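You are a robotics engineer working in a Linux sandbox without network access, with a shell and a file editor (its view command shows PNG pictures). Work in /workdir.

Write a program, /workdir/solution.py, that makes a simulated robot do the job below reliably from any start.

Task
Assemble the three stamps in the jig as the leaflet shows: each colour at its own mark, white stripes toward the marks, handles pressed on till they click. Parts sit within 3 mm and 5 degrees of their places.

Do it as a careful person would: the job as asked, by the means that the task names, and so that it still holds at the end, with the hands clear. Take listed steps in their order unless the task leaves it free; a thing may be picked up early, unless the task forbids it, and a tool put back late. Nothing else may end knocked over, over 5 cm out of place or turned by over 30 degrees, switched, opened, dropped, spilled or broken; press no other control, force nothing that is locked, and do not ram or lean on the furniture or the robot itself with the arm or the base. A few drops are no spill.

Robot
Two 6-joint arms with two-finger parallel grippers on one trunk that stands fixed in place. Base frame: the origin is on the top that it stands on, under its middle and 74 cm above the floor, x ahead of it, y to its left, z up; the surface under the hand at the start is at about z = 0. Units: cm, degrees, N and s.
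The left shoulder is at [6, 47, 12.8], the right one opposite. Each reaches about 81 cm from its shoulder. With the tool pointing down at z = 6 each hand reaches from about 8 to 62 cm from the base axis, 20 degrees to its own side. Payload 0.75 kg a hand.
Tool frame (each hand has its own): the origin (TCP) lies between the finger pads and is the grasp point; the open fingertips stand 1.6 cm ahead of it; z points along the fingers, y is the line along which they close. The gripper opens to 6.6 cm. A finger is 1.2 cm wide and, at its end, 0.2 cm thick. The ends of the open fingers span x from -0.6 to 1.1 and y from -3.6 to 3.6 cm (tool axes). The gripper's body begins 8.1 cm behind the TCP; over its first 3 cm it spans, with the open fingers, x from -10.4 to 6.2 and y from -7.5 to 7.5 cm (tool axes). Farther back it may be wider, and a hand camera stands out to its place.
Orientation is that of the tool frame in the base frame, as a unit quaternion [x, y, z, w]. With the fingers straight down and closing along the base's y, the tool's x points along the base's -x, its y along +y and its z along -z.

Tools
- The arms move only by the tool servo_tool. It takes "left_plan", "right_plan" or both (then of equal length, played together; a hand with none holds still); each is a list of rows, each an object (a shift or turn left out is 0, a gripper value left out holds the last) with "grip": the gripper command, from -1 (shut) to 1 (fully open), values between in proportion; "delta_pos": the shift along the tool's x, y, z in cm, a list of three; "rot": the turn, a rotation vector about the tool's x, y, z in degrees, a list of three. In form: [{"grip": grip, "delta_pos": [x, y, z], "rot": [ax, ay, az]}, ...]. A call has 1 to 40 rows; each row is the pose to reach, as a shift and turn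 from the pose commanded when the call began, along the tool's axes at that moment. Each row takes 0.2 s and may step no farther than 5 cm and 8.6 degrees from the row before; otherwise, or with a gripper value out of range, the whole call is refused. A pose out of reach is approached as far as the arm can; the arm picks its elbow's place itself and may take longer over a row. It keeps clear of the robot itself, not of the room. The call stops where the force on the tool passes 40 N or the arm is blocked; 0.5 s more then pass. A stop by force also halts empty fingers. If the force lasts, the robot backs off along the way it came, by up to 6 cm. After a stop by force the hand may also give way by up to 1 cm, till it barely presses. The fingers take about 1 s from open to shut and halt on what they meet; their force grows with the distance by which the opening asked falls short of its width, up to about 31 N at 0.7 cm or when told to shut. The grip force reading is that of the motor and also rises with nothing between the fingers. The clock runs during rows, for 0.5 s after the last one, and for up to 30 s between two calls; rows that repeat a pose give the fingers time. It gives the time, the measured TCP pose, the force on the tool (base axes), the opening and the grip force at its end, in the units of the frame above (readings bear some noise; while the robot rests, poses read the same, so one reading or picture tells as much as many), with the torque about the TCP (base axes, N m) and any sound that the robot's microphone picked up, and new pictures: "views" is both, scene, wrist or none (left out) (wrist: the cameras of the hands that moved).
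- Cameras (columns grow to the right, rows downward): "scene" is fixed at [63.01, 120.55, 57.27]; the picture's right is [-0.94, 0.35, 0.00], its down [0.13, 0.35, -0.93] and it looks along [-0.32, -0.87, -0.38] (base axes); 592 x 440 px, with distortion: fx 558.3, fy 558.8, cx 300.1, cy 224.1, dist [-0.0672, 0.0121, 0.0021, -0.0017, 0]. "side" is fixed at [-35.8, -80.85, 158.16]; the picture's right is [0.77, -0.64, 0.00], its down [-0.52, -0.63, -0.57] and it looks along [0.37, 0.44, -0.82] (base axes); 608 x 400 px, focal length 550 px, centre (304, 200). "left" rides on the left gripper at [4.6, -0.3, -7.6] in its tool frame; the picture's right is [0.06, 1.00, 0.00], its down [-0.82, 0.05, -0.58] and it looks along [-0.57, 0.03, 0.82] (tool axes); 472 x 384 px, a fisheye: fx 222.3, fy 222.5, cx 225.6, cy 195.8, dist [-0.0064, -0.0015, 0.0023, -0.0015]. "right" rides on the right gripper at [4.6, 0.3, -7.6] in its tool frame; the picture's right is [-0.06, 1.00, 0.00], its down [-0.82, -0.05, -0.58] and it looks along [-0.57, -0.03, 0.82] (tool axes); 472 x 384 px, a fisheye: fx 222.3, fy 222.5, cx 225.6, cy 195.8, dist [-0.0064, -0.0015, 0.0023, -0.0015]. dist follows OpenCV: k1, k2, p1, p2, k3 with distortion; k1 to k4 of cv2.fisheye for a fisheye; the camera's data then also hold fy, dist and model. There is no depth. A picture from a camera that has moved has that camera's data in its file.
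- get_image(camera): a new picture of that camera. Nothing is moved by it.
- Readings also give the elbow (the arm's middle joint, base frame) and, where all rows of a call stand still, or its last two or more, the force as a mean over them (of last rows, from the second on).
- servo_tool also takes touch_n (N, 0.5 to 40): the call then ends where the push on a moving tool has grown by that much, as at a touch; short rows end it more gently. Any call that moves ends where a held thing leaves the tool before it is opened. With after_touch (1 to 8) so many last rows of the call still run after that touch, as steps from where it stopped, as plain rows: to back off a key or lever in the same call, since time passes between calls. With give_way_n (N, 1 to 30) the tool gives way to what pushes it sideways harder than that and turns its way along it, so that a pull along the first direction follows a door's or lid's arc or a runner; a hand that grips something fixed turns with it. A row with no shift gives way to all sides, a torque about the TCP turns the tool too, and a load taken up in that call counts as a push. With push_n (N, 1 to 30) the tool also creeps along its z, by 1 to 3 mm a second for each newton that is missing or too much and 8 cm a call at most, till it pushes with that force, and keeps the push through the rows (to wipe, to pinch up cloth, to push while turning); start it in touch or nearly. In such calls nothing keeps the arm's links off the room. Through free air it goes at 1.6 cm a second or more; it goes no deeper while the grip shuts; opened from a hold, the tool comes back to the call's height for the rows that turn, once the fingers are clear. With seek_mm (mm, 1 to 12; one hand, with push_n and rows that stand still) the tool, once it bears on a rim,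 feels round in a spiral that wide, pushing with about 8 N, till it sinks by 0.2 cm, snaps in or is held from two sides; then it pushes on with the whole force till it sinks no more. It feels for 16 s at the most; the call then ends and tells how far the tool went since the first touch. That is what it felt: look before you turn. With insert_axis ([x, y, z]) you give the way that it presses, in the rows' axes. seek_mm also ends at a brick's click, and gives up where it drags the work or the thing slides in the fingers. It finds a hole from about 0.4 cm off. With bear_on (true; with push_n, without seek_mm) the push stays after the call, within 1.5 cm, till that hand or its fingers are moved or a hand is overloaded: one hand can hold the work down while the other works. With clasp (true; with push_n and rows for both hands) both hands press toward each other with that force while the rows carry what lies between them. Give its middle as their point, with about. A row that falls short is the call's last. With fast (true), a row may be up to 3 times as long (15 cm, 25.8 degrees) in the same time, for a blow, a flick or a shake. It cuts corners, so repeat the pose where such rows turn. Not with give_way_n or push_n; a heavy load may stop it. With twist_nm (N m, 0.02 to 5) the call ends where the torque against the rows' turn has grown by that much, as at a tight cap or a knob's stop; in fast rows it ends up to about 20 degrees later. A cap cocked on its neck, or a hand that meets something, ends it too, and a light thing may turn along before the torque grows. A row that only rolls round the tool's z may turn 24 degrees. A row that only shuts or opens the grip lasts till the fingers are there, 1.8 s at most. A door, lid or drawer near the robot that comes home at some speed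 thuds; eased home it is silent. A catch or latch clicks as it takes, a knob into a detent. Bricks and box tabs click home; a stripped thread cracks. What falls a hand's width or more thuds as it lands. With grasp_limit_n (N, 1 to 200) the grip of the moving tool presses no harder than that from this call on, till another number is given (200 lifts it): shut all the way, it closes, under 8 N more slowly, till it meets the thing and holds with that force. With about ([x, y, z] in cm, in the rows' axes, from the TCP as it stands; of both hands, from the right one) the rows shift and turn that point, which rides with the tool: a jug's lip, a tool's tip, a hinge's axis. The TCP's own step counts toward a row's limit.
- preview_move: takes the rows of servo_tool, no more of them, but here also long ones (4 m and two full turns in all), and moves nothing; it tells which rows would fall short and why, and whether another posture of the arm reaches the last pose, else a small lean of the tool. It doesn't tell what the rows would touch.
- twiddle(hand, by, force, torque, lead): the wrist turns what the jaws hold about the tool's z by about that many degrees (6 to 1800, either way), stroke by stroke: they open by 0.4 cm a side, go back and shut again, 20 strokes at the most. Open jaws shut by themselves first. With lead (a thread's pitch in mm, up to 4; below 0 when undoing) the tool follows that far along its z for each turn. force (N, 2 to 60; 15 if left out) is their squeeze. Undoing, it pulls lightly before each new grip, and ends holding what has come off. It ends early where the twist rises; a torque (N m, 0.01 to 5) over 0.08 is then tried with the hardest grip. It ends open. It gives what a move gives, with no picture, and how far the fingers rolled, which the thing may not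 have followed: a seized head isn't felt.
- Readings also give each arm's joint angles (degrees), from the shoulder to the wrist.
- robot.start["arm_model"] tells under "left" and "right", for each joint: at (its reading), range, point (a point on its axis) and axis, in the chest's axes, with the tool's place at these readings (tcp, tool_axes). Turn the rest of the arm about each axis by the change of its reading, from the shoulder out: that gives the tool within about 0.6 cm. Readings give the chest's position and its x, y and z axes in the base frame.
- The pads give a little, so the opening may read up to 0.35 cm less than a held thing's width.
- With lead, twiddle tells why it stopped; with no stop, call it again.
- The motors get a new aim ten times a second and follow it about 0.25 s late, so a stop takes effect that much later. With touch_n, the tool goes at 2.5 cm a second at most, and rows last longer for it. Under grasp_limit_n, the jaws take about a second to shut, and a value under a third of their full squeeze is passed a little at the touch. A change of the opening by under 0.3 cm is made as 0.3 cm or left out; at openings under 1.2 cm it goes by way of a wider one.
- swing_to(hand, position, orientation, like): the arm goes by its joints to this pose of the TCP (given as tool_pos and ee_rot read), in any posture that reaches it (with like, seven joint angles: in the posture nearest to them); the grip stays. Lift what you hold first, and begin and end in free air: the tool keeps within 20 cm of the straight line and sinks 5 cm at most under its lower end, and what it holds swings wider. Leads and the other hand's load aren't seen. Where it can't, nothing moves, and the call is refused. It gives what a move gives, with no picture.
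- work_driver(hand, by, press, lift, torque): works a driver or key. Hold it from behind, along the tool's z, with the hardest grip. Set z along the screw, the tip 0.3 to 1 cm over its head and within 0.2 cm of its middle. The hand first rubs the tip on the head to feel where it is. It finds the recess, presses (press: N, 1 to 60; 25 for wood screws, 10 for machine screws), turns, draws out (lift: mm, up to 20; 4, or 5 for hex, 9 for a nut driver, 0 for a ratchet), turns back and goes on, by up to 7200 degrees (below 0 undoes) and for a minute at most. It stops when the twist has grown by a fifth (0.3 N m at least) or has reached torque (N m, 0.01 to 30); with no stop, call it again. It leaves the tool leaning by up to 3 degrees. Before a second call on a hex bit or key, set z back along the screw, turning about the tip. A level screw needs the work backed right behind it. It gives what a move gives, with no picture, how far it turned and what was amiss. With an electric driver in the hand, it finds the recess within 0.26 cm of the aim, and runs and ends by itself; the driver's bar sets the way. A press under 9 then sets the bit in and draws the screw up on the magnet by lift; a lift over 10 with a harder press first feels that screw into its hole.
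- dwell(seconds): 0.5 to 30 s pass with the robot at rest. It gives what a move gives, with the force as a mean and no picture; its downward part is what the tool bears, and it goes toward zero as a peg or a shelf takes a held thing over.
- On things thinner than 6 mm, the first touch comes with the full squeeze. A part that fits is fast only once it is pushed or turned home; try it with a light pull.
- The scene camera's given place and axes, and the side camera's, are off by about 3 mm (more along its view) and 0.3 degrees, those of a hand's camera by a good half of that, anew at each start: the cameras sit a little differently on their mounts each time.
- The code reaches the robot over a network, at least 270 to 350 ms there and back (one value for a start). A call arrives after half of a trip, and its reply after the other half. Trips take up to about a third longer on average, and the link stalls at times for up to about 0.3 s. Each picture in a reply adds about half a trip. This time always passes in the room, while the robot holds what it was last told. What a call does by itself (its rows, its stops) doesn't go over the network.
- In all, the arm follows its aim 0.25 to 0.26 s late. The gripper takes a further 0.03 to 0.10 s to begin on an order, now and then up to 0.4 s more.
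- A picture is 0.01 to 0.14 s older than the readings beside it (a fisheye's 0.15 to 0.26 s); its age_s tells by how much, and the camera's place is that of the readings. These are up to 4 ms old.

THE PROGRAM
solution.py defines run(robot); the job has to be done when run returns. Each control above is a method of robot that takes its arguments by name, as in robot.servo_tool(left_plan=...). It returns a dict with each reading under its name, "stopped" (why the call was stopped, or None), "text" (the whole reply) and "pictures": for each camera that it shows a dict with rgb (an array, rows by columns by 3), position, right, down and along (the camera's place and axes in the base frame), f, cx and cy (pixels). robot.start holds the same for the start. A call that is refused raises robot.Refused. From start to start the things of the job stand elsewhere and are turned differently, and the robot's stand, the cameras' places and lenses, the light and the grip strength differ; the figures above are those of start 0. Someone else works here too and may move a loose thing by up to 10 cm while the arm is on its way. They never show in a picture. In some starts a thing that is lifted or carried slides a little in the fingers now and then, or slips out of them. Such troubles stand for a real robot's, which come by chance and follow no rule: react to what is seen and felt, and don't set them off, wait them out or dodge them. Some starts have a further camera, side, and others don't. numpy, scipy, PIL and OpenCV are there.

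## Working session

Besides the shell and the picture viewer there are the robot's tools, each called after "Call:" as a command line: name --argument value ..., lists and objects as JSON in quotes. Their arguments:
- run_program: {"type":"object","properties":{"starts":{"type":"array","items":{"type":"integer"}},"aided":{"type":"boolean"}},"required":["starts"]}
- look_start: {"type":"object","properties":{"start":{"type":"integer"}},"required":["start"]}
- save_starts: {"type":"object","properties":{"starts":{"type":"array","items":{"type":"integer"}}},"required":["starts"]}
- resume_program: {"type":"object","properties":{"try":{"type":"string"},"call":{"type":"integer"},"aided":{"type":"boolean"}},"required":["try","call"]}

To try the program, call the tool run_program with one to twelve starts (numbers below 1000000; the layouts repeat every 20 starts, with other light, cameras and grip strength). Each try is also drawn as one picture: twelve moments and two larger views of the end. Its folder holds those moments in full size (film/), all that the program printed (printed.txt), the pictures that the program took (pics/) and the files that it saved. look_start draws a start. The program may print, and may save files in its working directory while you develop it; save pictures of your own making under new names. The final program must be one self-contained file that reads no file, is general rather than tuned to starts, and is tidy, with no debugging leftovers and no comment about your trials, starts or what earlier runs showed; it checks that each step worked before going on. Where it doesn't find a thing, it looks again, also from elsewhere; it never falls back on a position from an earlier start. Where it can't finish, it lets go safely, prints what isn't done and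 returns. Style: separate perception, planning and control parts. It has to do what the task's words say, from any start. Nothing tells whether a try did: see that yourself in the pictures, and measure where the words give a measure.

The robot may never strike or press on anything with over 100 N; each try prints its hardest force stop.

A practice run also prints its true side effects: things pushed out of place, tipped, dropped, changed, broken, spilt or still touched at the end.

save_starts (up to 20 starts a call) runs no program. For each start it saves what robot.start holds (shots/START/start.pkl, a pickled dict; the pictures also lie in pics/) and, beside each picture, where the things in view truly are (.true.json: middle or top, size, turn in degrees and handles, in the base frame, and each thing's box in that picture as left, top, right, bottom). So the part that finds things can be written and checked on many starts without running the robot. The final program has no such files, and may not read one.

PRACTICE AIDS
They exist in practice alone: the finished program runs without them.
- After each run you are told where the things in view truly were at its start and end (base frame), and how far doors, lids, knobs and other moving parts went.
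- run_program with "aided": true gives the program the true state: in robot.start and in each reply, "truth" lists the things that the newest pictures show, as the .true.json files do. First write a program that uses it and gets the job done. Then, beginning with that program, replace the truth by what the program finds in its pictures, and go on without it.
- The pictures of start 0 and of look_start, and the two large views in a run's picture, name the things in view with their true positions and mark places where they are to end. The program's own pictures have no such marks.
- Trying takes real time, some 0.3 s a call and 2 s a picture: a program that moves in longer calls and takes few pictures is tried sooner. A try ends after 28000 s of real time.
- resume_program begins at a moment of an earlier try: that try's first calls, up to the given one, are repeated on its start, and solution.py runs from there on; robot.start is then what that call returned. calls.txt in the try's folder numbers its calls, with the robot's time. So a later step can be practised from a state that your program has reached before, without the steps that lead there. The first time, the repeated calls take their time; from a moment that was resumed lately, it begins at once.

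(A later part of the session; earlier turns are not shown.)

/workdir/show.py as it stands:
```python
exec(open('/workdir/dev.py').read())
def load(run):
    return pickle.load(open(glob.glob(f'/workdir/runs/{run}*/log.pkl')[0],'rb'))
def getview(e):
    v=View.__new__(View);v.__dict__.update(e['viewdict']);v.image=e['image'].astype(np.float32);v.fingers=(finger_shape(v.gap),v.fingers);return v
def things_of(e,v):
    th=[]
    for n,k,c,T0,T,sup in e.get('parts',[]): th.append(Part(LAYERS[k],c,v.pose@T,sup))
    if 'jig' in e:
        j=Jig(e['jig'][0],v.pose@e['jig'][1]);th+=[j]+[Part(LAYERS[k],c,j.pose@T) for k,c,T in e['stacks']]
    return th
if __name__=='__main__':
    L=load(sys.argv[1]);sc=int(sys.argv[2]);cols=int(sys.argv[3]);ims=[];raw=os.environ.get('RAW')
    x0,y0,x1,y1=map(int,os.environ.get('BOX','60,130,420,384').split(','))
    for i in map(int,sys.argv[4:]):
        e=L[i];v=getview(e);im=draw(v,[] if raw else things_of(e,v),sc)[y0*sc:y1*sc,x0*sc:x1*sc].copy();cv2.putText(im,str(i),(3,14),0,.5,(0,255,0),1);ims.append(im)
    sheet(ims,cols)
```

View /workdir/v/a.png

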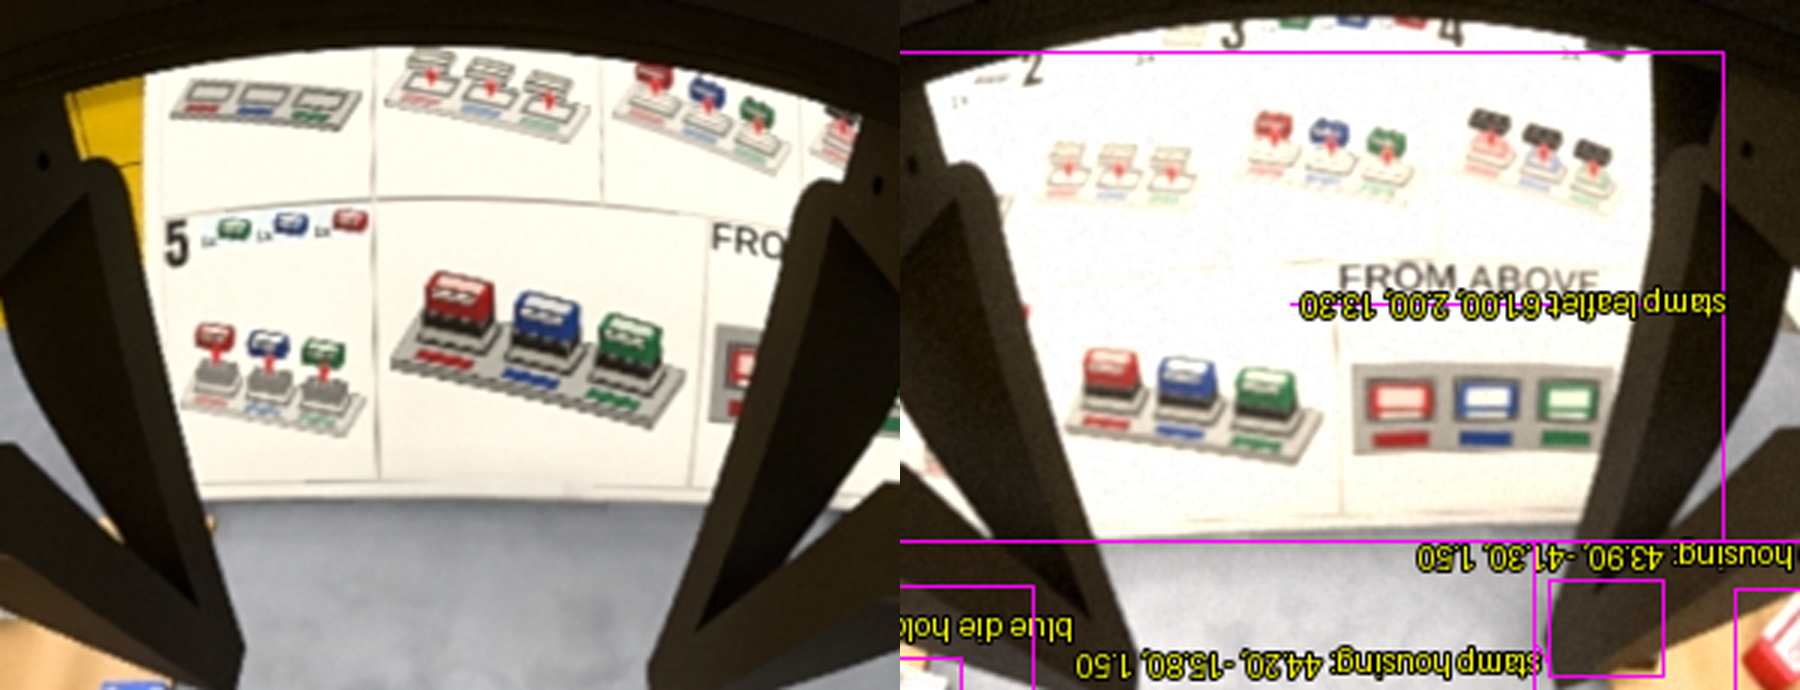

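Call:
run_program --starts '[150,153,159,145,146,151,152,140]' --aided true

```text
start 150: the program ran to its end; ended at 1443 s after 643 calls; force stops 0; side effects: none; picture: runs/021_start150/film.png
truly, at the start (base frame, cm): dust cover middle [17.2, 28.2, 1.1], turned 138.0 degrees; red die holder middle [39.5, 27.0, 2.7], turned -120.0 degrees; stamp housing middle [25.3, -25.7, 1.5], turned -68.0 degrees; dust cover middle [30.2, 14.7, 1.3], turned 77.0 degrees; blue die holder middle [51.2, 33.4, 2.5], turned 119.0 degrees; stamp housing middle [35.2, -27.2, 1.5], turned 85.0 degrees; dust cover middle [38.3, 19.4, 1.4], turned -87.0 degrees; green die holder middle [26.7, 27.7, 2.7], turned -105.0 degrees; stamp housing middle [48.4, -33.0, 1.5], turned -149.0 degrees; red stamp handle middle [37.3, -41.0, 1.7], turned 39.0 degrees; blue stamp handle middle [20.4, -36.2, 1.7], turned 164.0 degrees; green stamp handle middle [35.0, -34.4, 1.7], turned -11.0 degrees; stamp jig middle [34.0, -3.0, 1.0], turned -90.0 degrees; cover board middle [35.0, 27.5, 0.3], turned -90.0 degrees; stamp leaflet middle [61.7, -2.2, 13.3], turned -89.0 degrees; handle board middle [33.3, -33.7, 0.3], turned -87.0 degrees
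truly, at the end (base frame, cm): dust cover middle [34.7, 5.3, 2.2], turned 90.0 degrees; red die holder middle [34.7, 5.3, 3.7], turned -90.0 degrees; stamp housing middle [34.6, -11.3, 3.8], turned 90.0 degrees; dust cover middle [34.7, -11.3, 2.2], turned 90.0 degrees; blue die holder middle [34.8, -3.1, 3.7], turned -90.0 degrees; stamp housing middle [34.7, -3.1, 3.8], turned -89.0 degrees; dust cover middle [34.7, -3.1, 2.2], turned 90.0 degrees; green die holder middle [34.7, -11.3, 3.7], turned -90.0 degrees; stamp housing middle [34.6, 5.3, 3.8], turned 90.0 degrees; red stamp handle middle [34.7, 5.3, 5.8], turned -90.0 degrees; blue stamp handle middle [34.8, -3.1, 5.8], turned -90.0 degrees; green stamp handle middle [34.7, -11.3, 5.8], turned -90.0 degrees; cover board middle [35.0, 27.5, 0.3], turned -90.0 degrees; handle board middle [33.3, -33.7, 0.3], turned -87.0 degrees; printed yellow t-shirt middle [32.1, 51.3, 3.2], its own corners (two of the hem, then the upper outer ends) [[32.5, 43.4, 0.1], [31.7, 50.6, 0.1], [41.9, 56.2, 0.1], [24.4, 45.8, 0.1]], the middle of its top edge [34.3, 59.7, 0.5], 20% lying open; stamp jig middle [34.0, -3.0, 1.0], turned -90.0 degrees
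The green stamp is done.
The blue stamp is done.
The red stamp is done.
calls 643 pics 167 cpu 51

start 153: the program ran to its end; ended at 1354 s after 626 calls; force stops 0; side effects: none; picture: runs/021_start153/film.png
truly, at the start (base frame, cm): dust cover middle [6.6, 20.4, 0.8], turned 163.0 degrees; red die holder middle [34.4, 34.4, 2.7], turned -76.0 degrees; stamp housing middle [27.2, -28.6, 1.5], turned -131.0 degrees; dust cover middle [50.4, 37.2, 1.3], turned 127.0 degrees; blue die holder middle [34.8, 18.1, 2.7], turned 112.0 degrees; stamp housing middle [31.6, -20.7, 1.5], turned 114.0 degrees; dust cover middle [41.5, 22.8, 1.4], turned -112.0 degrees; green die holder middle [22.0, 19.8, 2.7], turned 144.0 degrees; stamp housing middle [48.3, -40.7, 1.5], turned 10.0 degrees; red stamp handle middle [50.8, -47.0, 1.5], turned 173.0 degrees; blue stamp handle middle [18.9, -41.3, 1.5], turned 154.0 degrees; green stamp handle middle [35.2, -42.4, 1.7], turned 134.0 degrees; cover board middle [35.0, 27.5, 0.3], turned -90.0 degrees; stamp jig middle [34.0, -3.0, 1.0], turned -90.0 degrees; stamp leaflet middle [62.2, -4.1, 13.3], turned -90.0 degrees; handle board middle [35.0, -33.5, 0.3], turned -90.0 degrees
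truly, at the end (base frame, cm): dust cover middle [34.7, 5.3, 2.2], turned 90.0 degrees; red die holder middle [34.7, 5.3, 3.7], turned -90.0 degrees; stamp housing middle [34.6, -11.3, 3.8], turned 90.0 degrees; dust cover middle [34.7, -3.1, 2.2], turned -90.0 degrees; blue die holder middle [34.7, -3.1, 3.7], turned -90.0 degrees; stamp housing middle [34.7, 5.4, 3.8], turned -89.0 degrees; dust cover middle [34.7, -11.3, 2.2], turned -90.0 degrees; green die holder middle [34.7, -11.3, 3.7], turned -90.0 degrees; stamp housing middle [34.6, -3.1, 3.8], turned -90.0 degrees; red stamp handle middle [34.7, 5.3, 5.8], turned -89.0 degrees; blue stamp handle middle [34.7, -3.1, 5.8], turned -90.0 degrees; green stamp handle middle [34.7, -11.3, 5.8], turned -90.0 degrees; handle board middle [35.0, -33.5, 0.3], turned -90.0 degrees; cover board middle [35.0, 27.5, 0.3], turned -90.0 degrees; printed yellow t-shirt middle [32.1, 51.3, 3.2], its own corners (two of the hem, then the upper outer ends) [[32.5, 43.4, 0.1], [31.7, 50.6, 0.1], [41.9, 56.2, 0.1], [24.4, 45.8, 0.1]], the middle of its top edge [34.3, 59.7, 0.5], 20% lying open; stamp jig middle [34.0, -3.0, 1.0], turned -90.0 degrees
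The green stamp is done.
The blue stamp is done.
The red stamp is done.
calls 626 pics 157 cpu 52

start 159: the program ran to its end; ended at 1415 s after 631 calls; force stops 0; side effects: none; picture: runs/021_start159/film.png
truly, at the start (base frame, cm): dust cover middle [20.9, 18.4, 1.4], turned -32.0 degrees; red die holder middle [38.5, 33.7, 2.7], turned 83.0 degrees; stamp housing middle [26.4, -23.6, 1.5], turned -47.0 degrees; dust cover middle [47.5, 38.8, 1.4], turned -53.0 degrees; blue die holder middle [37.4, 15.2, 2.7], turned 4.0 degrees; stamp housing middle [44.5, -24.1, 1.5], turned 106.0 degrees; dust cover middle [46.6, 24.8, 1.4], turned -172.0 degrees; green die holder middle [18.8, 34.9, 2.4], turned -78.0 degrees; stamp housing middle [38.8, -29.7, 1.5], turned -77.0 degrees; red stamp handle middle [42.0, -42.5, 1.7], turned 39.0 degrees; blue stamp handle middle [23.7, -45.6, 1.7], turned 107.0 degrees; green stamp handle middle [31.5, -37.3, 1.7], turned 89.0 degrees; stamp jig middle [34.0, -3.0, 1.0], turned -90.0 degrees; cover board middle [35.0, 27.5, 0.3], turned -90.0 degrees; stamp leaflet middle [61.0, -3.0, 13.3], turned -90.0 degrees; printed yellow t-shirt middle [32.1, 51.3, 3.2], its own corners (two of the hem, then the upper outer ends) [[32.5, 43.4, 0.1], [31.7, 50.6, 0.1], [41.9, 56.2, 0.1], [24.4, 45.8, 0.1]], the middle of its top edge [34.3, 59.7, 0.5], 20% lying open
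truly, at the end (base frame, cm): dust cover middle [34.7, 5.3, 2.2], turned -90.0 degrees; red die holder middle [34.7, 5.3, 3.7], turned -90.0 degrees; stamp housing middle [34.6, -11.3, 3.8], turned -90.0 degrees; dust cover middle [34.7, -11.2, 2.2], turned 90.0 degrees; blue die holder middle [34.8, -3.1, 3.7], turned -90.0 degrees; stamp housing middle [34.7, 5.3, 3.8], turned -90.0 degrees; dust cover middle [34.7, -3.1, 2.2], turned -90.0 degrees; green die holder middle [34.7, -11.3, 3.7], turned -90.0 degrees; stamp housing middle [34.7, -3.1, 3.8], turned -91.0 degrees; red stamp handle middle [34.7, 5.3, 5.8], turned -90.0 degrees; blue stamp handle middle [34.8, -3.1, 5.8], turned -90.0 degrees; green stamp handle middle [34.7, -11.3, 5.8], turned -90.0 degrees; cover board middle [35.0, 27.5, 0.3], turned -90.0 degrees; handle board middle [33.8, -33.8, 0.3], turned -89.0 degrees; printed yellow t-shirt middle [32.1, 51.3, 3.2], its own corners (two of the hem, then the upper outer ends) [[32.5, 43.4, 0.1], [31.7, 50.6, 0.1], [41.9, 56.2, 0.1], [24.4, 45.8, 0.1]], the middle of its top edge [34.3, 59.7, 0.5], 20% lying open; stamp jig middle [34.0, -3.0, 1.0], turned -90.0 degrees
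Trouble: the housing is no longer under the hand.
The green stamp is done.
The blue stamp is done.
The red stamp is done.
calls 631 pics 158 cpu 53

start 145: the program ran to its end; ended at 1390 s after 627 calls; force stops 0; side effects: none; picture: runs/021_start145/film.png
truly, at the start (base frame, cm): dust cover middle [6.1, 22.9, 0.8], turned 53.0 degrees; red die holder middle [30.8, 30.5, 2.7], turned -147.0 degrees; stamp housing middle [22.2, -31.3, 1.5], turned 38.0 degrees; dust cover middle [31.4, 14.3, 1.2], turned 102.0 degrees; blue die holder middle [35.4, 24.3, 2.7], turned 20.0 degrees; stamp housing middle [31.3, -46.5, 1.4], turned -129.0 degrees; dust cover middle [42.5, 25.9, 1.4], turned -169.0 degrees; green die holder middle [19.1, 34.2, 2.5], turned 102.0 degrees; stamp housing middle [30.7, -22.5, 1.5], turned 147.0 degrees; red stamp handle middle [51.0, -35.7, 1.6], turned 47.0 degrees; blue stamp handle middle [22.8, -42.9, 1.7], turned 101.0 degrees; green stamp handle middle [40.7, -40.7, 1.7], turned -23.0 degrees; stamp jig middle [34.0, -3.0, 1.0], turned -90.0 degrees; cover board middle [35.0, 27.5, 0.3], turned -90.0 degrees; stamp leaflet middle [61.4, -3.4, 13.3], turned -90.0 degrees; handle board middle [35.0, -33.5, 0.3], turned -90.0 degrees
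truly, at the end (base frame, cm): dust cover middle [34.7, 5.3, 2.2], turned -90.0 degrees; red die holder middle [34.8, 5.3, 3.7], turned -90.0 degrees; stamp housing middle [34.7, -11.3, 3.8], turned 90.0 degrees; dust cover middle [34.7, -11.2, 2.2], turned -90.0 degrees; blue die holder middle [34.7, -3.1, 3.7], turned -90.0 degrees; stamp housing middle [34.7, -3.1, 3.8], turned 90.0 degrees; dust cover middle [34.7, -3.1, 2.2], turned -90.0 degrees; green die holder middle [34.7, -11.3, 3.7], turned -90.0 degrees; stamp housing middle [34.7, 5.3, 3.8], turned -90.0 degrees; red stamp handle middle [34.8, 5.3, 5.8], turned -90.0 degrees; blue stamp handle middle [34.7, -3.1, 5.8], turned -90.0 degrees; green stamp handle middle [34.7, -11.3, 5.8], turned -90.0 degrees; cover board middle [35.0, 27.5, 0.3], turned -90.0 degrees; handle board middle [35.0, -33.5, 0.3], turned -90.0 degrees; printed yellow t-shirt middle [32.1, 51.3, 3.2], its own corners (two of the hem, then the upper outer ends) [[32.5, 43.4, 0.1], [31.7, 50.6, 0.1], [41.9, 56.2, 0.1], [24.4, 45.8, 0.1]], the middle of its top edge [34.3, 59.7, 0.5], 20% lying open; stamp jig middle [34.0, -3.0, 1.0], turned -90.0 degrees
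The green stamp is done.
The blue stamp is done.
The red stamp is done.
calls 627 pics 163 cpu 53

start 146: the program ran to its end; ended at 1487 s after 651 calls; force stops 0; side effects: none; picture: runs/021_start146/film.png
truly, at the start (base frame, cm): dust cover middle [22.0, 38.0, 1.4], turned 175.0 degrees; red die holder middle [31.3, 14.2, 2.5], turned 80.0 degrees; stamp housing middle [21.7, -27.2, 1.5], turned 7.0 degrees; dust cover middle [33.0, 28.7, 1.4], turned -170.0 degrees; blue die holder middle [41.4, 22.2, 2.7], turned 78.0 degrees; stamp housing middle [34.7, -20.8, 1.4], turned 143.0 degrees; dust cover middle [46.1, 16.2, 1.4], turned 176.0 degrees; green die holder middle [8.7, 18.5, 2.1], turned 141.0 degrees; stamp housing middle [39.5, -30.4, 1.5], turned -115.0 degrees; red stamp handle middle [50.0, -32.1, 1.6], turned -41.0 degrees; blue stamp handle middle [22.1, -36.3, 1.7], turned 109.0 degrees; green stamp handle middle [41.8, -39.3, 1.7], turned -172.0 degrees; stamp jig middle [34.0, -3.0, 1.0], turned -90.0 degrees; stamp leaflet middle [61.0, -3.0, 13.3], turned -90.0 degrees; cover board middle [35.0, 27.5, 0.3], turned -90.0 degrees; handle board middle [34.2, -34.2, 0.3], turned -89.0 degrees
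truly, at the end (base frame, cm): dust cover middle [34.7, -11.3, 2.2], turned -90.0 degrees; red die holder middle [34.7, 5.3, 3.7], turned -90.0 degrees; stamp housing middle [34.7, -11.4, 3.8], turned 90.0 degrees; dust cover middle [34.7, 5.3, 2.2], turned 90.0 degrees; blue die holder middle [34.7, -3.1, 3.7], turned -90.0 degrees; stamp housing middle [34.7, 5.3, 3.8], turned -91.0 degrees; dust cover middle [34.7, -3.1, 2.2], turned -90.0 degrees; green die holder middle [34.7, -11.3, 3.7], turned -90.0 degrees; stamp housing middle [34.6, -3.1, 3.8], turned 90.0 degrees; red stamp handle middle [34.7, 5.3, 5.8], turned -91.0 degrees; blue stamp handle middle [34.7, -3.1, 5.8], turned -90.0 degrees; green stamp handle middle [34.7, -11.3, 5.8], turned -90.0 degrees; cover board middle [35.0, 27.5, 0.3], turned -90.0 degrees; handle board middle [34.2, -34.2, 0.3], turned -89.0 degrees; printed yellow t-shirt middle [32.1, 51.3, 3.2], its own corners (two of the hem, then the upper outer ends) [[32.5, 43.4, 0.1], [31.7, 50.6, 0.1], [41.9, 56.2, 0.1], [24.4, 45.8, 0.1]], the middle of its top edge [34.3, 59.7, 0.5], 20% lying open; stamp jig middle [34.0, -3.0, 1.0], turned -90.0 degrees
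Trouble: the arm fell short.
The green stamp is done.
The blue stamp is done.
The red stamp is done.
calls 651 pics 164 cpu 54

start 151: the program ran to its end; ended at 1450 s after 649 calls; force stops 0; side effects: none; picture: runs/021_start151/film.png
truly, at the start (base frame, cm): dust cover middle [13.8, 17.3, 0.8], turned -112.0 degrees; red die holder middle [48.0, 24.1, 2.7], turned -69.0 degrees; stamp housing middle [23.3, -32.8, 1.5], turned -95.0 degrees; dust cover middle [34.1, 16.7, 1.4], turned -81.0 degrees; blue die holder middle [42.2, 38.1, 2.7], turned 162.0 degrees; stamp housing middle [34.4, -20.4, 1.4], turned 7.0 degrees; dust cover middle [40.4, 24.3, 1.4], turned -32.0 degrees; green die holder middle [17.5, 25.6, 2.4], turned 31.0 degrees; stamp housing middle [43.1, -45.8, 1.5], turned 3.0 degrees; red stamp handle middle [49.3, -36.3, 1.7], turned -1.0 degrees; blue stamp handle middle [21.0, -45.9, 1.7], turned 36.0 degrees; green stamp handle middle [32.2, -27.9, 1.7], turned 121.0 degrees; cover board middle [35.0, 27.5, 0.3], turned -90.0 degrees; stamp jig middle [34.0, -3.0, 1.0], turned -90.0 degrees; handle board middle [35.0, -33.5, 0.3], turned -90.0 degrees; stamp leaflet middle [61.4, -3.6, 13.3], turned -91.0 degrees
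truly, at the end (base frame, cm): dust cover middle [34.7, 5.3, 2.2], turned 90.0 degrees; red die holder middle [34.7, 5.3, 3.7], turned -90.0 degrees; stamp housing middle [34.8, -11.3, 3.8], turned 90.0 degrees; dust cover middle [34.7, -3.1, 2.2], turned 90.0 degrees; blue die holder middle [34.7, -3.1, 3.7], turned -90.0 degrees; stamp housing middle [34.7, 5.4, 3.8], turned 91.0 degrees; dust cover middle [34.7, -11.3, 2.2], turned 90.0 degrees; green die holder middle [34.8, -11.3, 3.7], turned -90.0 degrees; stamp housing middle [34.7, -3.1, 3.8], turned 90.0 degrees; red stamp handle middle [34.7, 5.3, 5.8], turned -90.0 degrees; blue stamp handle middle [34.7, -3.1, 5.8], turned -90.0 degrees; green stamp handle middle [34.8, -11.3, 5.8], turned -90.0 degrees; cover board middle [35.0, 27.5, 0.3], turned -90.0 degrees; handle board middle [35.0, -33.5, 0.3], turned -90.0 degrees; printed yellow t-shirt middle [32.1, 51.3, 3.2], its own corners (two of the hem, then the upper outer ends) [[32.5, 43.4, 0.1], [31.7, 50.6, 0.1], [41.9, 56.2, 0.1], [24.4, 45.8, 0.1]], the middle of its top edge [34.3, 59.7, 0.5], 20% lying open; stamp jig middle [34.0, -3.0, 1.0], turned -90.0 degrees
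The green stamp is done.
The blue stamp is done.
The red stamp is done.
calls 649 pics 161 cpu 52

start 152: the program ran to its end; ended at 1373 s after 610 calls; force stops 0; side effects: none; picture: runs/021_start152/film.png
truly, at the start (base frame, cm): dust cover middle [11.0, 28.7, 0.8], turned -84.0 degrees; red die holder middle [36.0, 21.8, 2.7], turned 177.0 degrees; stamp housing middle [15.8, -22.7, 0.9], turned 110.0 degrees; dust cover middle [48.5, 24.2, 1.4], turned 48.0 degrees; blue die holder middle [30.8, 36.1, 2.7], turned 166.0 degrees; stamp housing middle [47.9, -41.4, 1.5], turned -2.0 degrees; dust cover middle [27.3, 14.0, 1.1], turned 176.0 degrees; green die holder middle [12.4, 18.9, 2.1], turned -170.0 degrees; stamp housing middle [44.2, -20.6, 1.5], turned 89.0 degrees; red stamp handle middle [40.8, -45.8, 1.7], turned 105.0 degrees; blue stamp handle middle [18.6, -37.5, 1.5], turned -164.0 degrees; green stamp handle middle [33.2, -43.3, 1.7], turned -46.0 degrees; stamp jig middle [34.0, -3.0, 1.0], turned -90.0 degrees; cover board middle [35.0, 27.5, 0.3], turned -90.0 degrees; stamp leaflet middle [61.8, -4.6, 13.3], turned -92.0 degrees; handle board middle [35.0, -33.5, 0.3], turned -90.0 degrees
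truly, at the end (base frame, cm): dust cover middle [34.7, -3.1, 2.2], turned 90.0 degrees; red die holder middle [34.7, 5.3, 3.7], turned -90.0 degrees; stamp housing middle [34.7, -11.3, 3.8], turned -90.0 degrees; dust cover middle [34.7, -11.3, 2.2], turned 90.0 degrees; blue die holder middle [34.8, -3.1, 3.7], turned -90.0 degrees; stamp housing middle [34.7, -3.1, 3.8], turned 90.0 degrees; dust cover middle [34.7, 5.3, 2.2], turned 90.0 degrees; green die holder middle [34.8, -11.3, 3.7], turned -90.0 degrees; stamp housing middle [34.7, 5.3, 3.8], turned -89.0 degrees; red stamp handle middle [34.7, 5.3, 5.8], turned -90.0 degrees; blue stamp handle middle [34.8, -3.1, 5.8], turned -90.0 degrees; green stamp handle middle [34.8, -11.3, 5.8], turned -90.0 degrees; cover board middle [35.0, 27.5, 0.3], turned -90.0 degrees; handle board middle [35.0, -33.5, 0.3], turned -90.0 degrees; printed yellow t-shirt middle [32.1, 51.3, 3.2], its own corners (two of the hem, then the upper outer ends) [[32.5, 43.4, 0.1], [31.7, 50.6, 0.1], [41.9, 56.2, 0.1], [24.4, 45.8, 0.1]], the middle of its top edge [34.3, 59.7, 0.5], 20% lying open; stamp jig middle [34.0, -3.0, 1.0], turned -90.0 degrees
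The green stamp is done.
The blue stamp is done.
The red stamp is done.
calls 610 pics 153 cpu 51

start 140: the program ran to its end; ended at 1592 s after 717 calls; force stops 0; side effects: none; picture: runs/021_start140/film.png
truly, at the start (base frame, cm): dust cover middle [25.3, 32.7, 1.4], turned -131.0 degrees; red die holder middle [49.5, 40.3, 2.7], turned -143.0 degrees; stamp housing middle [15.6, -21.9, 0.9], turned -144.0 degrees; dust cover middle [39.6, 19.8, 1.3], turned 172.0 degrees; blue die holder middle [38.3, 39.0, 2.7], turned -24.0 degrees; stamp housing middle [43.9, -41.3, 1.5], turned -146.0 degrees; dust cover middle [27.4, 19.9, 1.3], turned 77.0 degrees; green die holder middle [9.2, 26.2, 2.1], turned 50.0 degrees; stamp housing middle [44.2, -15.8, 1.5], turned 73.0 degrees; red stamp handle middle [42.3, -26.8, 1.7], turned 122.0 degrees; blue stamp handle middle [18.2, -29.1, 1.5], turned -158.0 degrees; green stamp handle middle [34.0, -25.7, 1.7], turned -94.0 degrees; stamp jig middle [34.0, 2.0, 1.0], turned -90.0 degrees; cover board middle [35.0, 32.5, 0.3], turned -90.0 degrees; printed yellow t-shirt middle [32.1, 56.3, 3.2], its own corners (two of the hem, then the upper outer ends) [[32.5, 48.4, 0.1], [31.7, 55.6, 0.1], [41.9, 61.2, 0.1], [24.4, 50.8, 0.1]], the middle of its top edge [34.3, 64.7, 0.5], 20% lying open; stamp leaflet middle [61.0, 2.0, 13.3], turned -90.0 degrees
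truly, at the end (base frame, cm): dust cover middle [34.7, 2.1, 2.2], turned -90.0 degrees; red die holder middle [34.7, 10.3, 3.7], turned -90.0 degrees; stamp housing middle [34.6, -6.3, 3.8], turned -90.0 degrees; dust cover middle [34.7, -6.3, 2.2], turned -90.0 degrees; blue die holder middle [34.7, 2.1, 3.7], turned -90.0 degrees; stamp housing middle [34.7, 2.1, 3.8], turned -90.0 degrees; dust cover middle [34.7, 10.3, 2.2], turned -90.0 degrees; green die holder middle [34.7, -6.3, 3.7], turned -90.0 degrees; stamp housing middle [34.7, 10.3, 3.8], turned 90.0 degrees; red stamp handle middle [34.7, 10.3, 5.8], turned -89.0 degrees; blue stamp handle middle [34.7, 2.1, 5.8], turned -90.0 degrees; green stamp handle middle [34.7, -6.3, 5.8], turned -90.0 degrees; cover board middle [35.0, 32.5, 0.3], turned -90.0 degrees; handle board middle [35.0, -28.5, 0.3], turned -90.0 degrees; printed yellow t-shirt middle [32.1, 56.3, 3.2], its own corners (two of the hem, then the upper outer ends) [[32.5, 48.4, 0.1], [31.7, 55.6, 0.1], [41.9, 61.2, 0.1], [24.4, 50.8, 0.1]], the middle of its top edge [34.3, 64.7, 0.5], 20% lying open; stamp jig middle [34.0, 2.0, 1.0], turned -90.0 degrees
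Trouble: the dust cover is no longer under the hand.
Trouble: the blue die holder is not seated.
The green stamp is done.
The blue stamp is done.
The red stamp is done.
calls 717 pics 184 cpu 66
```

```bash
cd /workdir; Q=1 python st.py 021; grep -n -B6 -A4 "fell short" runs/021_start146/notes.txt | cut -c1-260; grep -n -B16 -A30 "not seated" runs/021_start140/notes.txt | cut -c1-200
```

```text
021_start140 {'take': 22, 'sunk': 15, 'stroke': 83, 'staged': 8} 
    c35 p11 TROUBLE the dust cover is no longer under the hand [25.17 32.28 6.78] 
    c90 slid cover [ 0.06  0.01 -0.26 -0.02  0.62] 
    c183 p54 TROUBLE the blue die holder is not seated [37.33 1.47 10.22] 
    c264 slid die [-0.19  0.   -0.49 -0.18  4.32]
021_start145 {'take': 19, 'sunk': 14, 'stroke': 63, 'staged': 7} 
    c49 slid cover [-0.02  0.01 -0.22 -0.03  2.68] 
    c162 slid cover [ 0.02 -0.01 -0.28  0.02  1.9 ] 
    c446 slid handle [-0.02  0.   -0.18  0.06  0.18]
021_start146 {'take': 20, 'sunk': 13, 'stroke': 72, 'staged': 8} 
    c451 p122 TROUBLE the arm fell short [21.59 -36.11 3.96]
021_start150 {'take': 18, 'sunk': 14, 'stroke': 97, 'staged': 6} 
    c363 slid housing [-0.02  0.   -0.31  0.03 -0.16] 
    c492 slid handle [-0.03  0.   -0.35  0.06  0.37]
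021_start151 {'take': 21, 'sunk': 12, 'stroke': 56, 'staged': 9} 
    c51 slid cover [-0.05  0.01 -0.21 -0.08  3.26]
021_start152 {'take': 19, 'sunk': 12, 'stroke': 55, 'staged': 7}
021_start153 {'take': 19, 'sunk': 12, 'stroke': 75, 'staged': 7} 
    c53 slid cover [ 0.02  0.02 -0.28 -0.01  1.01]
021_start159 {'take': 20, 'sunk': 12, 'stroke': 67, 'staged': 8} 
    c154 slid cover [ 0.   -0.01 -0.18  0.04  1.2 ] 
    c374 p103 TROUBLE the housing is no longer under the hand [42.76 -24.30 7.12]
286-c440 p119 seat [0.06 -0.06 -0.06 0.32 0.38 0.05] 0.94 0.97
287-c445 p120       TRUTH [[blue stam [22.10 -36.30 1.70] 109.00 0]]
288-c445 p120 take blue handle 1 right 0 False 3.79 o/p/s 0 15 1.50 [22.36 -36.40 0.50] 1.79
289-c448 p121       TRUTH [[blue stam [22.10 -36.30 1.70] 109.00 0]]
290-c450 p122       TRUTH [[blue stam [22.10 -36.30 1.70] 109.00 0]]
291-c451 p122 TEXT right hand out of reach, approached as far as the arm can: row 4 (row 4: the arm would meet the robot's body; short by 0.6 cm and 0.0 degrees)
292:c451 p122 TROUBLE the arm fell short [21.59 -36.11 3.96]
293-c459 p123       TRUTH [[green sta [41.80 -39.40 1.70] -172.00 0]]
294-c459 p123 take green handle 0 right 0 True 0.37 o/p/s 0 0 1.50 [41.89 -39.40 0.43] 1.09
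295-c462 p124       TRUTH [[green sta [41.80 -39.40 1.70] -172.00 0]]
296-c464 p125       TRUTH [[green sta [41.80 -39.40 1.70] -172.00 0]]
94-c171 p49 held [-0.34 0.02 -3.11 -0.10 0.10 -0.06] 0.86
95-c171 p49 stack dust cover [0.05 0.02 0.00 -0.00 0.00 -0.29] 0.58
96-c173 p50       TRUTH [[dust cove [34.80 1.60 2.40] -89.00 5] [blue die  [34.70 1.90 5.40] -88.00 1]]
97-c173 p50 held [-0.41 0.02 -3.07 -0.12 1.04 -0.11] 0.82
98-c174 p50   misfit [-0.00 -0.01 0.33 0.35 -0.14 0.09]
99-c175 p51       TRUTH [[dust cove [34.80 1.60 2.40] -89.00 5] [blue die  [34.70 1.60 5.30] -89.00 1]]
100-c175 p51 held [-0.40 0.02 -3.07 -0.12 1.04 -0.10] 0.91
101-c175 p51   misfit [-0.02 0.01 0.31 0.21 -0.35 -0.03]
102-c177 p52       TRUTH [[dust cove [34.80 1.50 2.40] -89.00 5] [blue die  [34.70 1.50 4.70] -89.00 2]]
103-c177 p52 held [-0.40 0.02 -3.07 -0.13 1.04 -0.09] 0.90
104-c177 p52 sunk -0.31 [-0.01 -0.11 0.92 -0.32 -0.72 0.04] [-2.40 4.50 0.80]
105-c179 p53       TRUTH [[dust cove [34.80 1.40 2.60] -89.00 1] [blue die  [34.70 1.40 4.20] -89.00 2]]
106-c179 p53 held [-0.40 0.02 -3.07 -0.13 1.04 -0.08] 0.91
107-c179 p53 in [0.01 -0.19 0.47 -0.83 -1.00 -0.05] [6.10 -7.40 9.90]
108-c183 p54       TRUTH [[blue die  [34.90 1.30 4.00] -88.00 6]]
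109-c183 p54 seat [0.11 -0.51 0.33 -4.38 -0.46 0.13] 0.59 0.88
110:c183 p54 TROUBLE the blue die holder is not seated [37.33 1.47 10.22]
111-c188 p55       TRUTH [[dust cove [34.80 1.10 2.40] -89.00 6] [blue die  [34.90 1.30 4.00] -88.00 6]]
112-c188 p55 on jig [blue die holder [0.96 -1.04 1.75] 7.33 0.83]
113-c190 p56       TRUTH [[dust cove [34.80 1.10 2.40] -89.00 6] [blue die  [34.90 1.30 4.00] -88.00 6]]
114-c190 p56 on jig [blue die holder [0.86 -0.90 2.04] 5.39 0.89]
115-c192 p57       TRUTH [[dust cove [34.80 1.10 2.40] -89.00 6] [blue die  [34.90 1.30 4.00] -88.00 6]]
116-c192 p57 on jig [blue die holder [0.92 -0.94 1.77] 6.11 0.82]
117-c194 p58       TRUTH [[dust cove [34.80 1.10 2.40] -89.00 6] [blue die  [34.90 1.30 4.00] -88.00 6]]
118-c194 p58 on jig [blue die holder [0.85 -0.92 2.03] 5.82 0.92]
119-c194 p58 take blue die holder 1 left 1 False 4.28 o/p/s 0 0 1.50 [34.38 0.35 1.81] 5.82
120-c197 p59       TRUTH [[dust cove [34.80 1.10 2.40] -89.00 6] [blue die  [34.90 1.30 4.00] -88.00 6]]
121-c200 p60       TRUTH [[dust cove [34.80 1.10 2.40] -89.00 6] [blue die  [34.90 1.30 4.00] -88.00 6]]
122-c201 p60 at grasp [-0.23 0.04 -0.02 0.10 -1.02 -0.11] 0.90
123-c205 p61       TRUTH [[blue die  [21.60 0.90 5.50] -90.00 1]]
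124-c205 p61 held [-0.10 0.01 -3.13 0.29 -0.42 -90.03] 0.83
125-c214 p61 set down [21.06 -0.26 -0.25] [0.70 -2.70 15.80]
126-c218 p62       TRUTH [[blue die  [21.60 0.60 2.10] -90.00 0]]
127-c218 p62 take blue die holder 1 left 0 True 0.50 o/p/s 0 0 1.50 [20.98 -0.17 -0.27] 1.52
128-c221 p63       TRUTH [[blue die  [21.60 0.60 2.10] -90.00 0]]
129-c223 p64       TRUTH [[blue die  [21.60 0.60 2.10] -90.00 0]]
130-c224 p64 at grasp [-0.03 -0.03 0.13 -0.20 0.09 -0.12] 0.94
131-c228 p65       TRUTH [[blue die  [37.50 2.20 8.50] -90.00 1]]
132-c228 p65 held [-0.18 0.01 -3.17 0.01 0.63 -0.17] 0.88
133-c228 p65 stack dust cover [-0.05 0.35 -0.00 -0.01 0.00 -1.03] 0.77
134-c230 p66       TRUTH [[dust cove [34.80 2.00 2.20] -90.00 0] [blue die  [34.50 2.10 5.50] -89.00 1]]
135-c230 p66 held [-0.18 0.01 -3.17 0.01 0.64 -0.22] 0.82
136-c231 p66   misfit [0.18 0.06 0.70 -0.05 -0.07 0.32]
137-c232 p66   misfit [-0.04 0.03 0.43 -0.05 -0.07 0.20]
138-c233 p67       TRUTH [[dust cove [34.80 2.00 2.20] -90.00 0] [blue die  [34.60 2.00 5.40] -89.00 0]]
139-c233 p67 held [-0.18 0.01 -3.17 0.01 0.64 -0.25] 0.90
140-c233 p67   misfit [-0.05 0.04 0.41 -0.01 -0.12 0.18]
```

```bash
cd /workdir; grep -n "^c8[0-9] \|^c9[0-9] " runs/021_start140/notes.txt | cut -c1-200; python st.py 020 021 | grep "seat\|'in'"; grep -h " seat \[" runs/01[56]*/notes.txt runs/02*/notes.txt | python -c "
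import sys,re,numpy as np
np.set_printoptions(precision=2,suppress=True,linewidth=200)
A=np.array([[float(x) for x in re.findall(r'-?\d+\.\d+',l)] for l in sys.stdin]);print(len(A))
s=np.c_[np.hypot(A[:,0],A[:,1]),abs(A[:,2]),abs(A[:,3]),abs(A[:,4]),abs(A[:,5])]
print(np.percentile(s,[50,90,99],axis=0))
print(A[(s[:,0]>.2)|(s[:,1]>.17)|(s[:,2]>1.8)|(s[:,3]>3)])"
```

```text
38:c80 p25       TRUTH [[dust cove [27.40 19.90 1.30] 77.00 11]]
39:c82 p26       TRUTH [[dust cove [27.40 19.90 1.30] 77.00 11]]
40:c83 p26 at grasp [0.22 -0.17 0.08 0.41 -0.59 0.55] 0.80
41:c88 p27       TRUTH [[dust cove [36.90 10.60 8.00] -90.00 1]]
42:c88 p27 held [-0.56 0.00 -2.39 -0.00 -0.00 0.02] 0.67
43:c90 p28       TRUTH [[dust cove [34.80 10.30 4.10] -90.00 1]]
44:c90 p28 held [-0.50 0.01 -2.65 -0.02 0.62 0.10] 0.90
45:c91 p28   misfit [0.06 0.07 0.63 -0.15 -0.04 -0.10]
46:c92 p28   misfit [0.03 -0.01 0.52 0.19 0.07 0.02]
47:c93 p29       TRUTH [[dust cove [34.80 10.20 3.40] -90.00 1]]
48:c93 p29 held [-0.51 0.01 -2.65 -0.02 0.62 0.11] 0.90
49:c93 p29   misfit [0.03 -0.00 0.49 0.26 0.33 -0.00]
50:c95 p30       TRUTH [[dust cove [34.70 10.20 2.20] -90.00 0]]
51:c95 p30 held [-0.51 0.01 -2.65 -0.02 0.62 0.12] 0.90
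52:c95 p30 sunk -0.70 [0.01 -0.01 -0.22 0.23 0.44 0.04] [1.70 -0.30 3.60]
53:c97 p31       TRUTH [[dust cove [34.70 10.20 2.20] -90.00 0]]
54:c97 p31 held [-0.51 0.01 -2.65 -0.02 0.62 0.12] 0.90
55:c97 p31 in [0.01 0.01 -0.26 0.24 0.46 0.06] [3.10 -2.40 7.80]
    c183 p54 TROUBLE the blue die holder is not seated [37.33 1.47 10.22] 
('cover', 'in') 48 med [ 0.02  0.04  0.01  0.14 -0.2   0.04 10.9 ] sd [0.04 0.09 0.11 0.36 0.7  0.16 3.35]
('die', 'in') 49 med [-0.01  0.03 -0.02  0.08 -0.42  0.    7.2 ] sd [0.04 0.08 0.09 0.35 0.36 0.14 1.85]
('handle', 'in') 47 med [ 0.    0.04  0.06  0.22  0.03 -0.04  7.5 ] sd [0.04 0.07 0.05 0.45 0.4  0.17 1.93]
('housing', 'in') 47 med [-0.04  0.01 -0.04  0.05 -0.28  0.02  6.1 ] sd [0.04 0.07 0.07 0.37 0.34 0.17 1.57]
('cover', 'seat') 48 med [-0.03  0.   -0.03 -0.2   0.75 -0.1   0.88] sd [0.03 0.06 0.06 0.41 0.93 0.32 0.04] min 0.67
('die', 'seat') 49 med [-0.01  0.   -0.03 -0.3  -0.5  -0.04  0.9 ] sd [0.05 0.1  0.06 0.71 0.47 0.27 0.02] min 0.83
('handle', 'seat') 48 med [-0.01  0.03  0.06  0.01  1.13  0.08  0.88] sd [0.04 0.07 0.03 0.17 0.34 0.26 0.03] min 0.83
('housing', 'seat') 47 med [-0.08  0.   -0.09 -0.09  0.31 -0.16  0.92] sd [0.04 0.06 0.03 0.53 0.32 0.29 0.04] min 0.80Traceback (most recent call last):
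  File "<string>", line 4, in <module>
    A=np.array([[float(x) for x in re.findall(r'-?\d+\.\d+',l)] for l in sys.stdin]);print(len(A))
ValueError: setting an array element with a sequence. The requested array has an inhomogeneous shape after 1 dimensions. The detected shape was (388,) + inhomogeneous part.
```

```bash
cd /workdir; grep -n "^c1[0-7][0-9] " runs/021_start140/notes.txt | grep -v "misfit\|held" | cut -c1-200; grep -h " seat \[" runs/01[56]*/notes.txt runs/02*/notes.txt | python -c "
import sys,re,numpy as np
np.set_printoptions(precision=2,suppress=True,linewidth=200)
A=np.array([[float(x) for x in re.findall(r'-?\d+\.\d+',l)][:7] for l in sys.stdin]);print(len(A))
s=np.c_[np.hypot(A[:,0],A[:,1]),abs(A[:,2]),abs(A[:,3]),abs(A[:,4]),abs(A[:,5])]
print(np.percentile(s,[50,90,99],axis=0))
print(A[(s[:,0]>.2)|(s[:,1]>.17)|(s[:,2]>1.8)|(s[:,3]>3)])"
```

```text
56:c101 p32 seat [-0.08 0.03 -0.10 0.01 0.54 -0.01] 0.83 0.87
57:c103 p33       TRUTH [[dust cove [39.60 19.80 1.30] 172.00 17]]
58:c103 p33 take dust cover 0 left 0 False 3.44 o/p/s 0 0 1.50 [39.52 19.41 0.61] 16.86
59:c106 p34       TRUTH [[dust cove [39.60 19.80 1.30] 172.00 17]]
60:c109 p35       TRUTH [[dust cove [39.60 19.80 1.30] 172.00 17]]
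61:c110 p35 at grasp [-0.14 -0.09 0.18 0.47 -0.88 -0.04] 0.89
62:c115 p36       TRUTH [[dust cove [21.30 1.00 4.30] 90.00 0]]
64:c123 p36 set down [21.05 -0.04 -0.24] [-0.40 2.10 15.60]
65:c130 p37       TRUTH [[dust cove [21.60 0.90 0.80] 90.00 0]]
66:c130 p37 take dust cover 0 right 2 True 0.51 o/p/s 0 0 1.50 [22.08 1.19 -0.01] 0.87
67:c133 p38       TRUTH [[dust cove [21.60 0.90 0.80] 90.00 0]]
68:c135 p39       TRUTH [[dust cove [21.60 0.90 0.80] 90.00 0]]
69:c136 p39 at grasp [-0.06 0.01 0.14 0.40 0.04 -0.24] 0.81
70:c141 p40       TRUTH [[dust cove [36.70 -7.30 7.90] -90.00 3]]
72:c143 p41       TRUTH [[dust cove [34.70 -6.30 3.90] -90.00 1]]
78:c148 p42       TRUTH [[dust cove [34.70 -6.20 3.30] -90.00 0]]
81:c150 p43       TRUTH [[dust cove [34.70 -6.30 2.30] -90.00 0]]
83:c150 p43 sunk -0.54 [-0.00 -0.04 -0.06 0.11 -0.30 0.07] [0.70 0.40 4.00]
84:c152 p44       TRUTH [[dust cove [34.70 -6.20 2.20] -90.00 0]]
86:c152 p44 in [-0.01 -0.03 -0.16 0.13 -0.32 0.08] [1.40 1.30 5.40]
87:c156 p45 seat [-0.05 -0.03 0.04 -0.06 0.79 0.13] 0.73 0.83
88:c160 p46       TRUTH [[blue die  [38.30 39.00 2.70] -24.00 0]]
89:c160 p46 take blue die holder 1 left 0 True 0.33 o/p/s 0 0 1.50 [38.32 38.78 0.43] 1.05
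90:c163 p47       TRUTH [[blue die  [38.30 39.00 2.70] -24.00 0]]
91:c165 p48       TRUTH [[blue die  [38.30 39.00 2.70] -24.00 0]]
92:c166 p48 at grasp [-0.07 0.07 0.03 -0.14 -0.18 0.30] 0.89
93:c171 p49       TRUTH [[blue die  [37.60 3.00 8.60] -90.00 1]]
95:c171 p49 stack dust cover [0.05 0.02 0.00 -0.00 0.00 -0.29] 0.58
96:c173 p50       TRUTH [[dust cove [34.80 1.60 2.40] -89.00 5] [blue die  [34.70 1.90 5.40] -88.00 1]]
99:c175 p51       TRUTH [[dust cove [34.80 1.60 2.40] -89.00 5] [blue die  [34.70 1.60 5.30] -89.00 1]]
102:c177 p52       TRUTH [[dust cove [34.80 1.50 2.40] -89.00 5] [blue die  [34.70 1.50 4.70] -89.00 2]]
104:c177 p52 sunk -0.31 [-0.01 -0.11 0.92 -0.32 -0.72 0.04] [-2.40 4.50 0.80]
105:c179 p53       TRUTH [[dust cove [34.80 1.40 2.60] -89.00 1] [blue die  [34.70 1.40 4.20] -89.00 2]]
107:c179 p53 in [0.01 -0.19 0.47 -0.83 -1.00 -0.05] [6.10 -7.40 9.90]
388
[[0.07 0.06 0.23 0.73 0.17]
 [0.14 0.11 0.72 1.48 0.45]
 [0.25 0.2  1.15 2.23 0.9 ]]
[[ 0.02  0.08 -0.36 -0.1   1.61  0.44  0.76]
 [-0.04 -0.08 -0.21 -0.55  1.7   0.03  0.82]
 [ 0.02  0.23 -0.05  0.18  1.45  0.39  0.82]
 [-0.01  0.1  -0.18  0.17  0.12 -0.12  0.87]
 [-0.04  0.24 -0.04  0.17  1.12  0.69  0.84]
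 [-0.14  0.17 -0.05 -0.13  1.05  0.74  0.83]
 [ 0.04  0.06 -0.19  0.07  0.47  0.24  0.82]
 [-0.01 -0.2  -0.07 -0.17  1.75 -0.25  0.84]
 [-0.11  0.2  -0.04 -0.41  1.32  0.54  0.85]
 [-0.06 -0.24 -0.07  0.48  1.17 -0.21  0.85]
 [-0.04 -0.25 -0.12  0.49  0.45 -0.24  0.81]
 [-0.08 -0.26 -0.05 -0.26  0.93 -0.35  0.81]
 [ 0.01 -0.25 -0.06  0.32  0.75 -0.34  0.87]
 [ 0.02 -0.25 -0.04 -0.03  0.69 -0.46  0.87]
 [ 0.02 -0.25 -0.13  0.25  0.66 -0.38  0.79]
 [-0.02 -0.2  -0.06 -0.04  1.16 -0.16  0.86]
 [ 0.    0.22 -0.07 -0.21  1.5   0.23  0.82]
 [ 0.03 -0.   -0.28  0.02  1.7  -0.33  0.63]
 [-0.08  0.19 -0.06 -0.29  1.67  0.89  0.84]
 [-0.01 -0.22 -0.05 -0.16  1.4  -0.18  0.93]
 [ 0.03  0.2  -0.03 -0.08  1.65  0.5   0.84]
 [-0.08  0.01 -0.01  0.09  3.04  0.08  0.76]
 [-0.02 -0.4   0.07 -0.7   1.67  1.82  0.44]
 [ 0.11 -0.51  0.33 -4.38 -0.46  0.13  0.59]
 [-0.02  0.07 -0.2  -0.96 -0.2  -0.25  0.77]]
```

```bash
cd /workdir; sed -n 1,37p runs/021_start140/notes.txt | cut -c1-170 | tail -n +2; python show.py 021_start140 2 3 18 19 20 21 22 23
```

```text
c28 p9       TRUTH [[blue stam [18.20 -29.10 1.50] -158.00 7]]
c28 p9 loose [[red die holder [49.65 40.26 1.68] 0.91] [dust cover [39.80 19.69 1.00] 0.83] [blue die holder [38.53 38.96 1.61] 0.79] [dust cover [27.72 20.05 1.01] 0.68]
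c32 p10       TRUTH [[dust cove [25.30 32.70 1.40] -131.00 0]]
c32 p10 take dust cover 1 left 2 True 0.25 o/p/s 0 0 1.50 [25.44 32.38 0.63] 4.60
c35 p11 TROUBLE the dust cover is no longer under the hand [25.17 32.28 6.78]
c43 p13       TRUTH [[dust cove [24.00 38.30 1.40] -133.00 0]]
c46 p14       TRUTH [[dust cove [24.00 38.30 1.40] -133.00 0]]
c46 p14 take dust cover 1 left 2 True 0.20 o/p/s 0 0 1.50 [24.18 38.20 0.64] 1.66
c49 p15       TRUTH [[dust cove [24.00 38.30 1.40] -133.00 0]]
c51 p16       TRUTH [[dust cove [24.00 38.30 1.40] -133.00 0]]
c52 p16 at grasp [-0.03 -0.06 0.08 0.06 -0.05 -0.14] 0.81
c57 p17       TRUTH [[dust cove [38.10 3.10 7.80] -92.00 2]]
c57 p17 held [-0.26 0.01 -2.47 -0.02 -0.09 0.00] 0.55
c59 p18       TRUTH [[dust cove [34.70 2.50 2.70] -90.00 2]]
c59 p18 held [-0.25 0.02 -2.55 -0.01 0.24 -0.06] 0.91
c60 p18   misfit [-0.08 -0.14 1.05 -0.11 -0.09 0.20]
c61 p18   misfit [0.14 -0.23 1.30 -0.35 -0.20 -0.03]
c62 p18   misfit [0.10 -0.21 1.10 -0.23 -0.32 0.08]
c63 p18   misfit [-0.09 -0.24 0.80 -0.11 -0.21 -0.03]
c64 p19       TRUTH [[dust cove [34.60 1.80 3.60] -90.00 1]]
c64 p19 held [-0.25 0.02 -2.56 -0.01 0.24 -0.08] 0.88
c64 p19   misfit [-0.15 -0.19 0.74 -0.11 -0.09 -0.09]
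c65 p19   misfit [0.02 -0.04 0.74 -0.11 -0.09 0.25]
c66 p20       TRUTH [[dust cove [34.80 1.90 3.60] -90.00 1]]
c66 p20 held [-0.24 0.02 -2.56 -0.01 0.24 -0.11] 0.88
c66 p20   misfit [0.02 -0.07 0.72 -0.14 -0.25 0.11]
c68 p21       TRUTH [[dust cove [34.90 1.70 2.70] -90.00 1]]
c68 p21 held [-0.25 0.03 -2.56 -0.01 0.24 -0.12] 0.85
c68 p21 sunk -0.15 [0.14 -0.30 0.33 -0.69 -0.41 0.02] [1.40 -2.80 7.00]
c70 p22       TRUTH [[dust cove [34.90 1.60 2.60] -90.00 0]]
c70 p22 held [-0.23 0.02 -2.60 0.02 0.58 -0.19] 0.85
c70 p22 in [0.21 -0.40 0.24 -0.97 -0.22 -0.04] [4.10 -5.30 12.30]
c74 p23       TRUTH [[dust cove [34.80 1.60 2.40] -89.00 5]]
c74 p23 seat [-0.02 -0.40 0.07 -0.70 1.67 1.82] 0.44 0.67
c77 p24       TRUTH [[dust cove [27.40 19.90 1.30] 77.00 11]]
c77 p24 take dust cover 2 left 0 True 0.35 o/p/s 0 0 1.50 [27.27 19.35 0.50] 10.68
```

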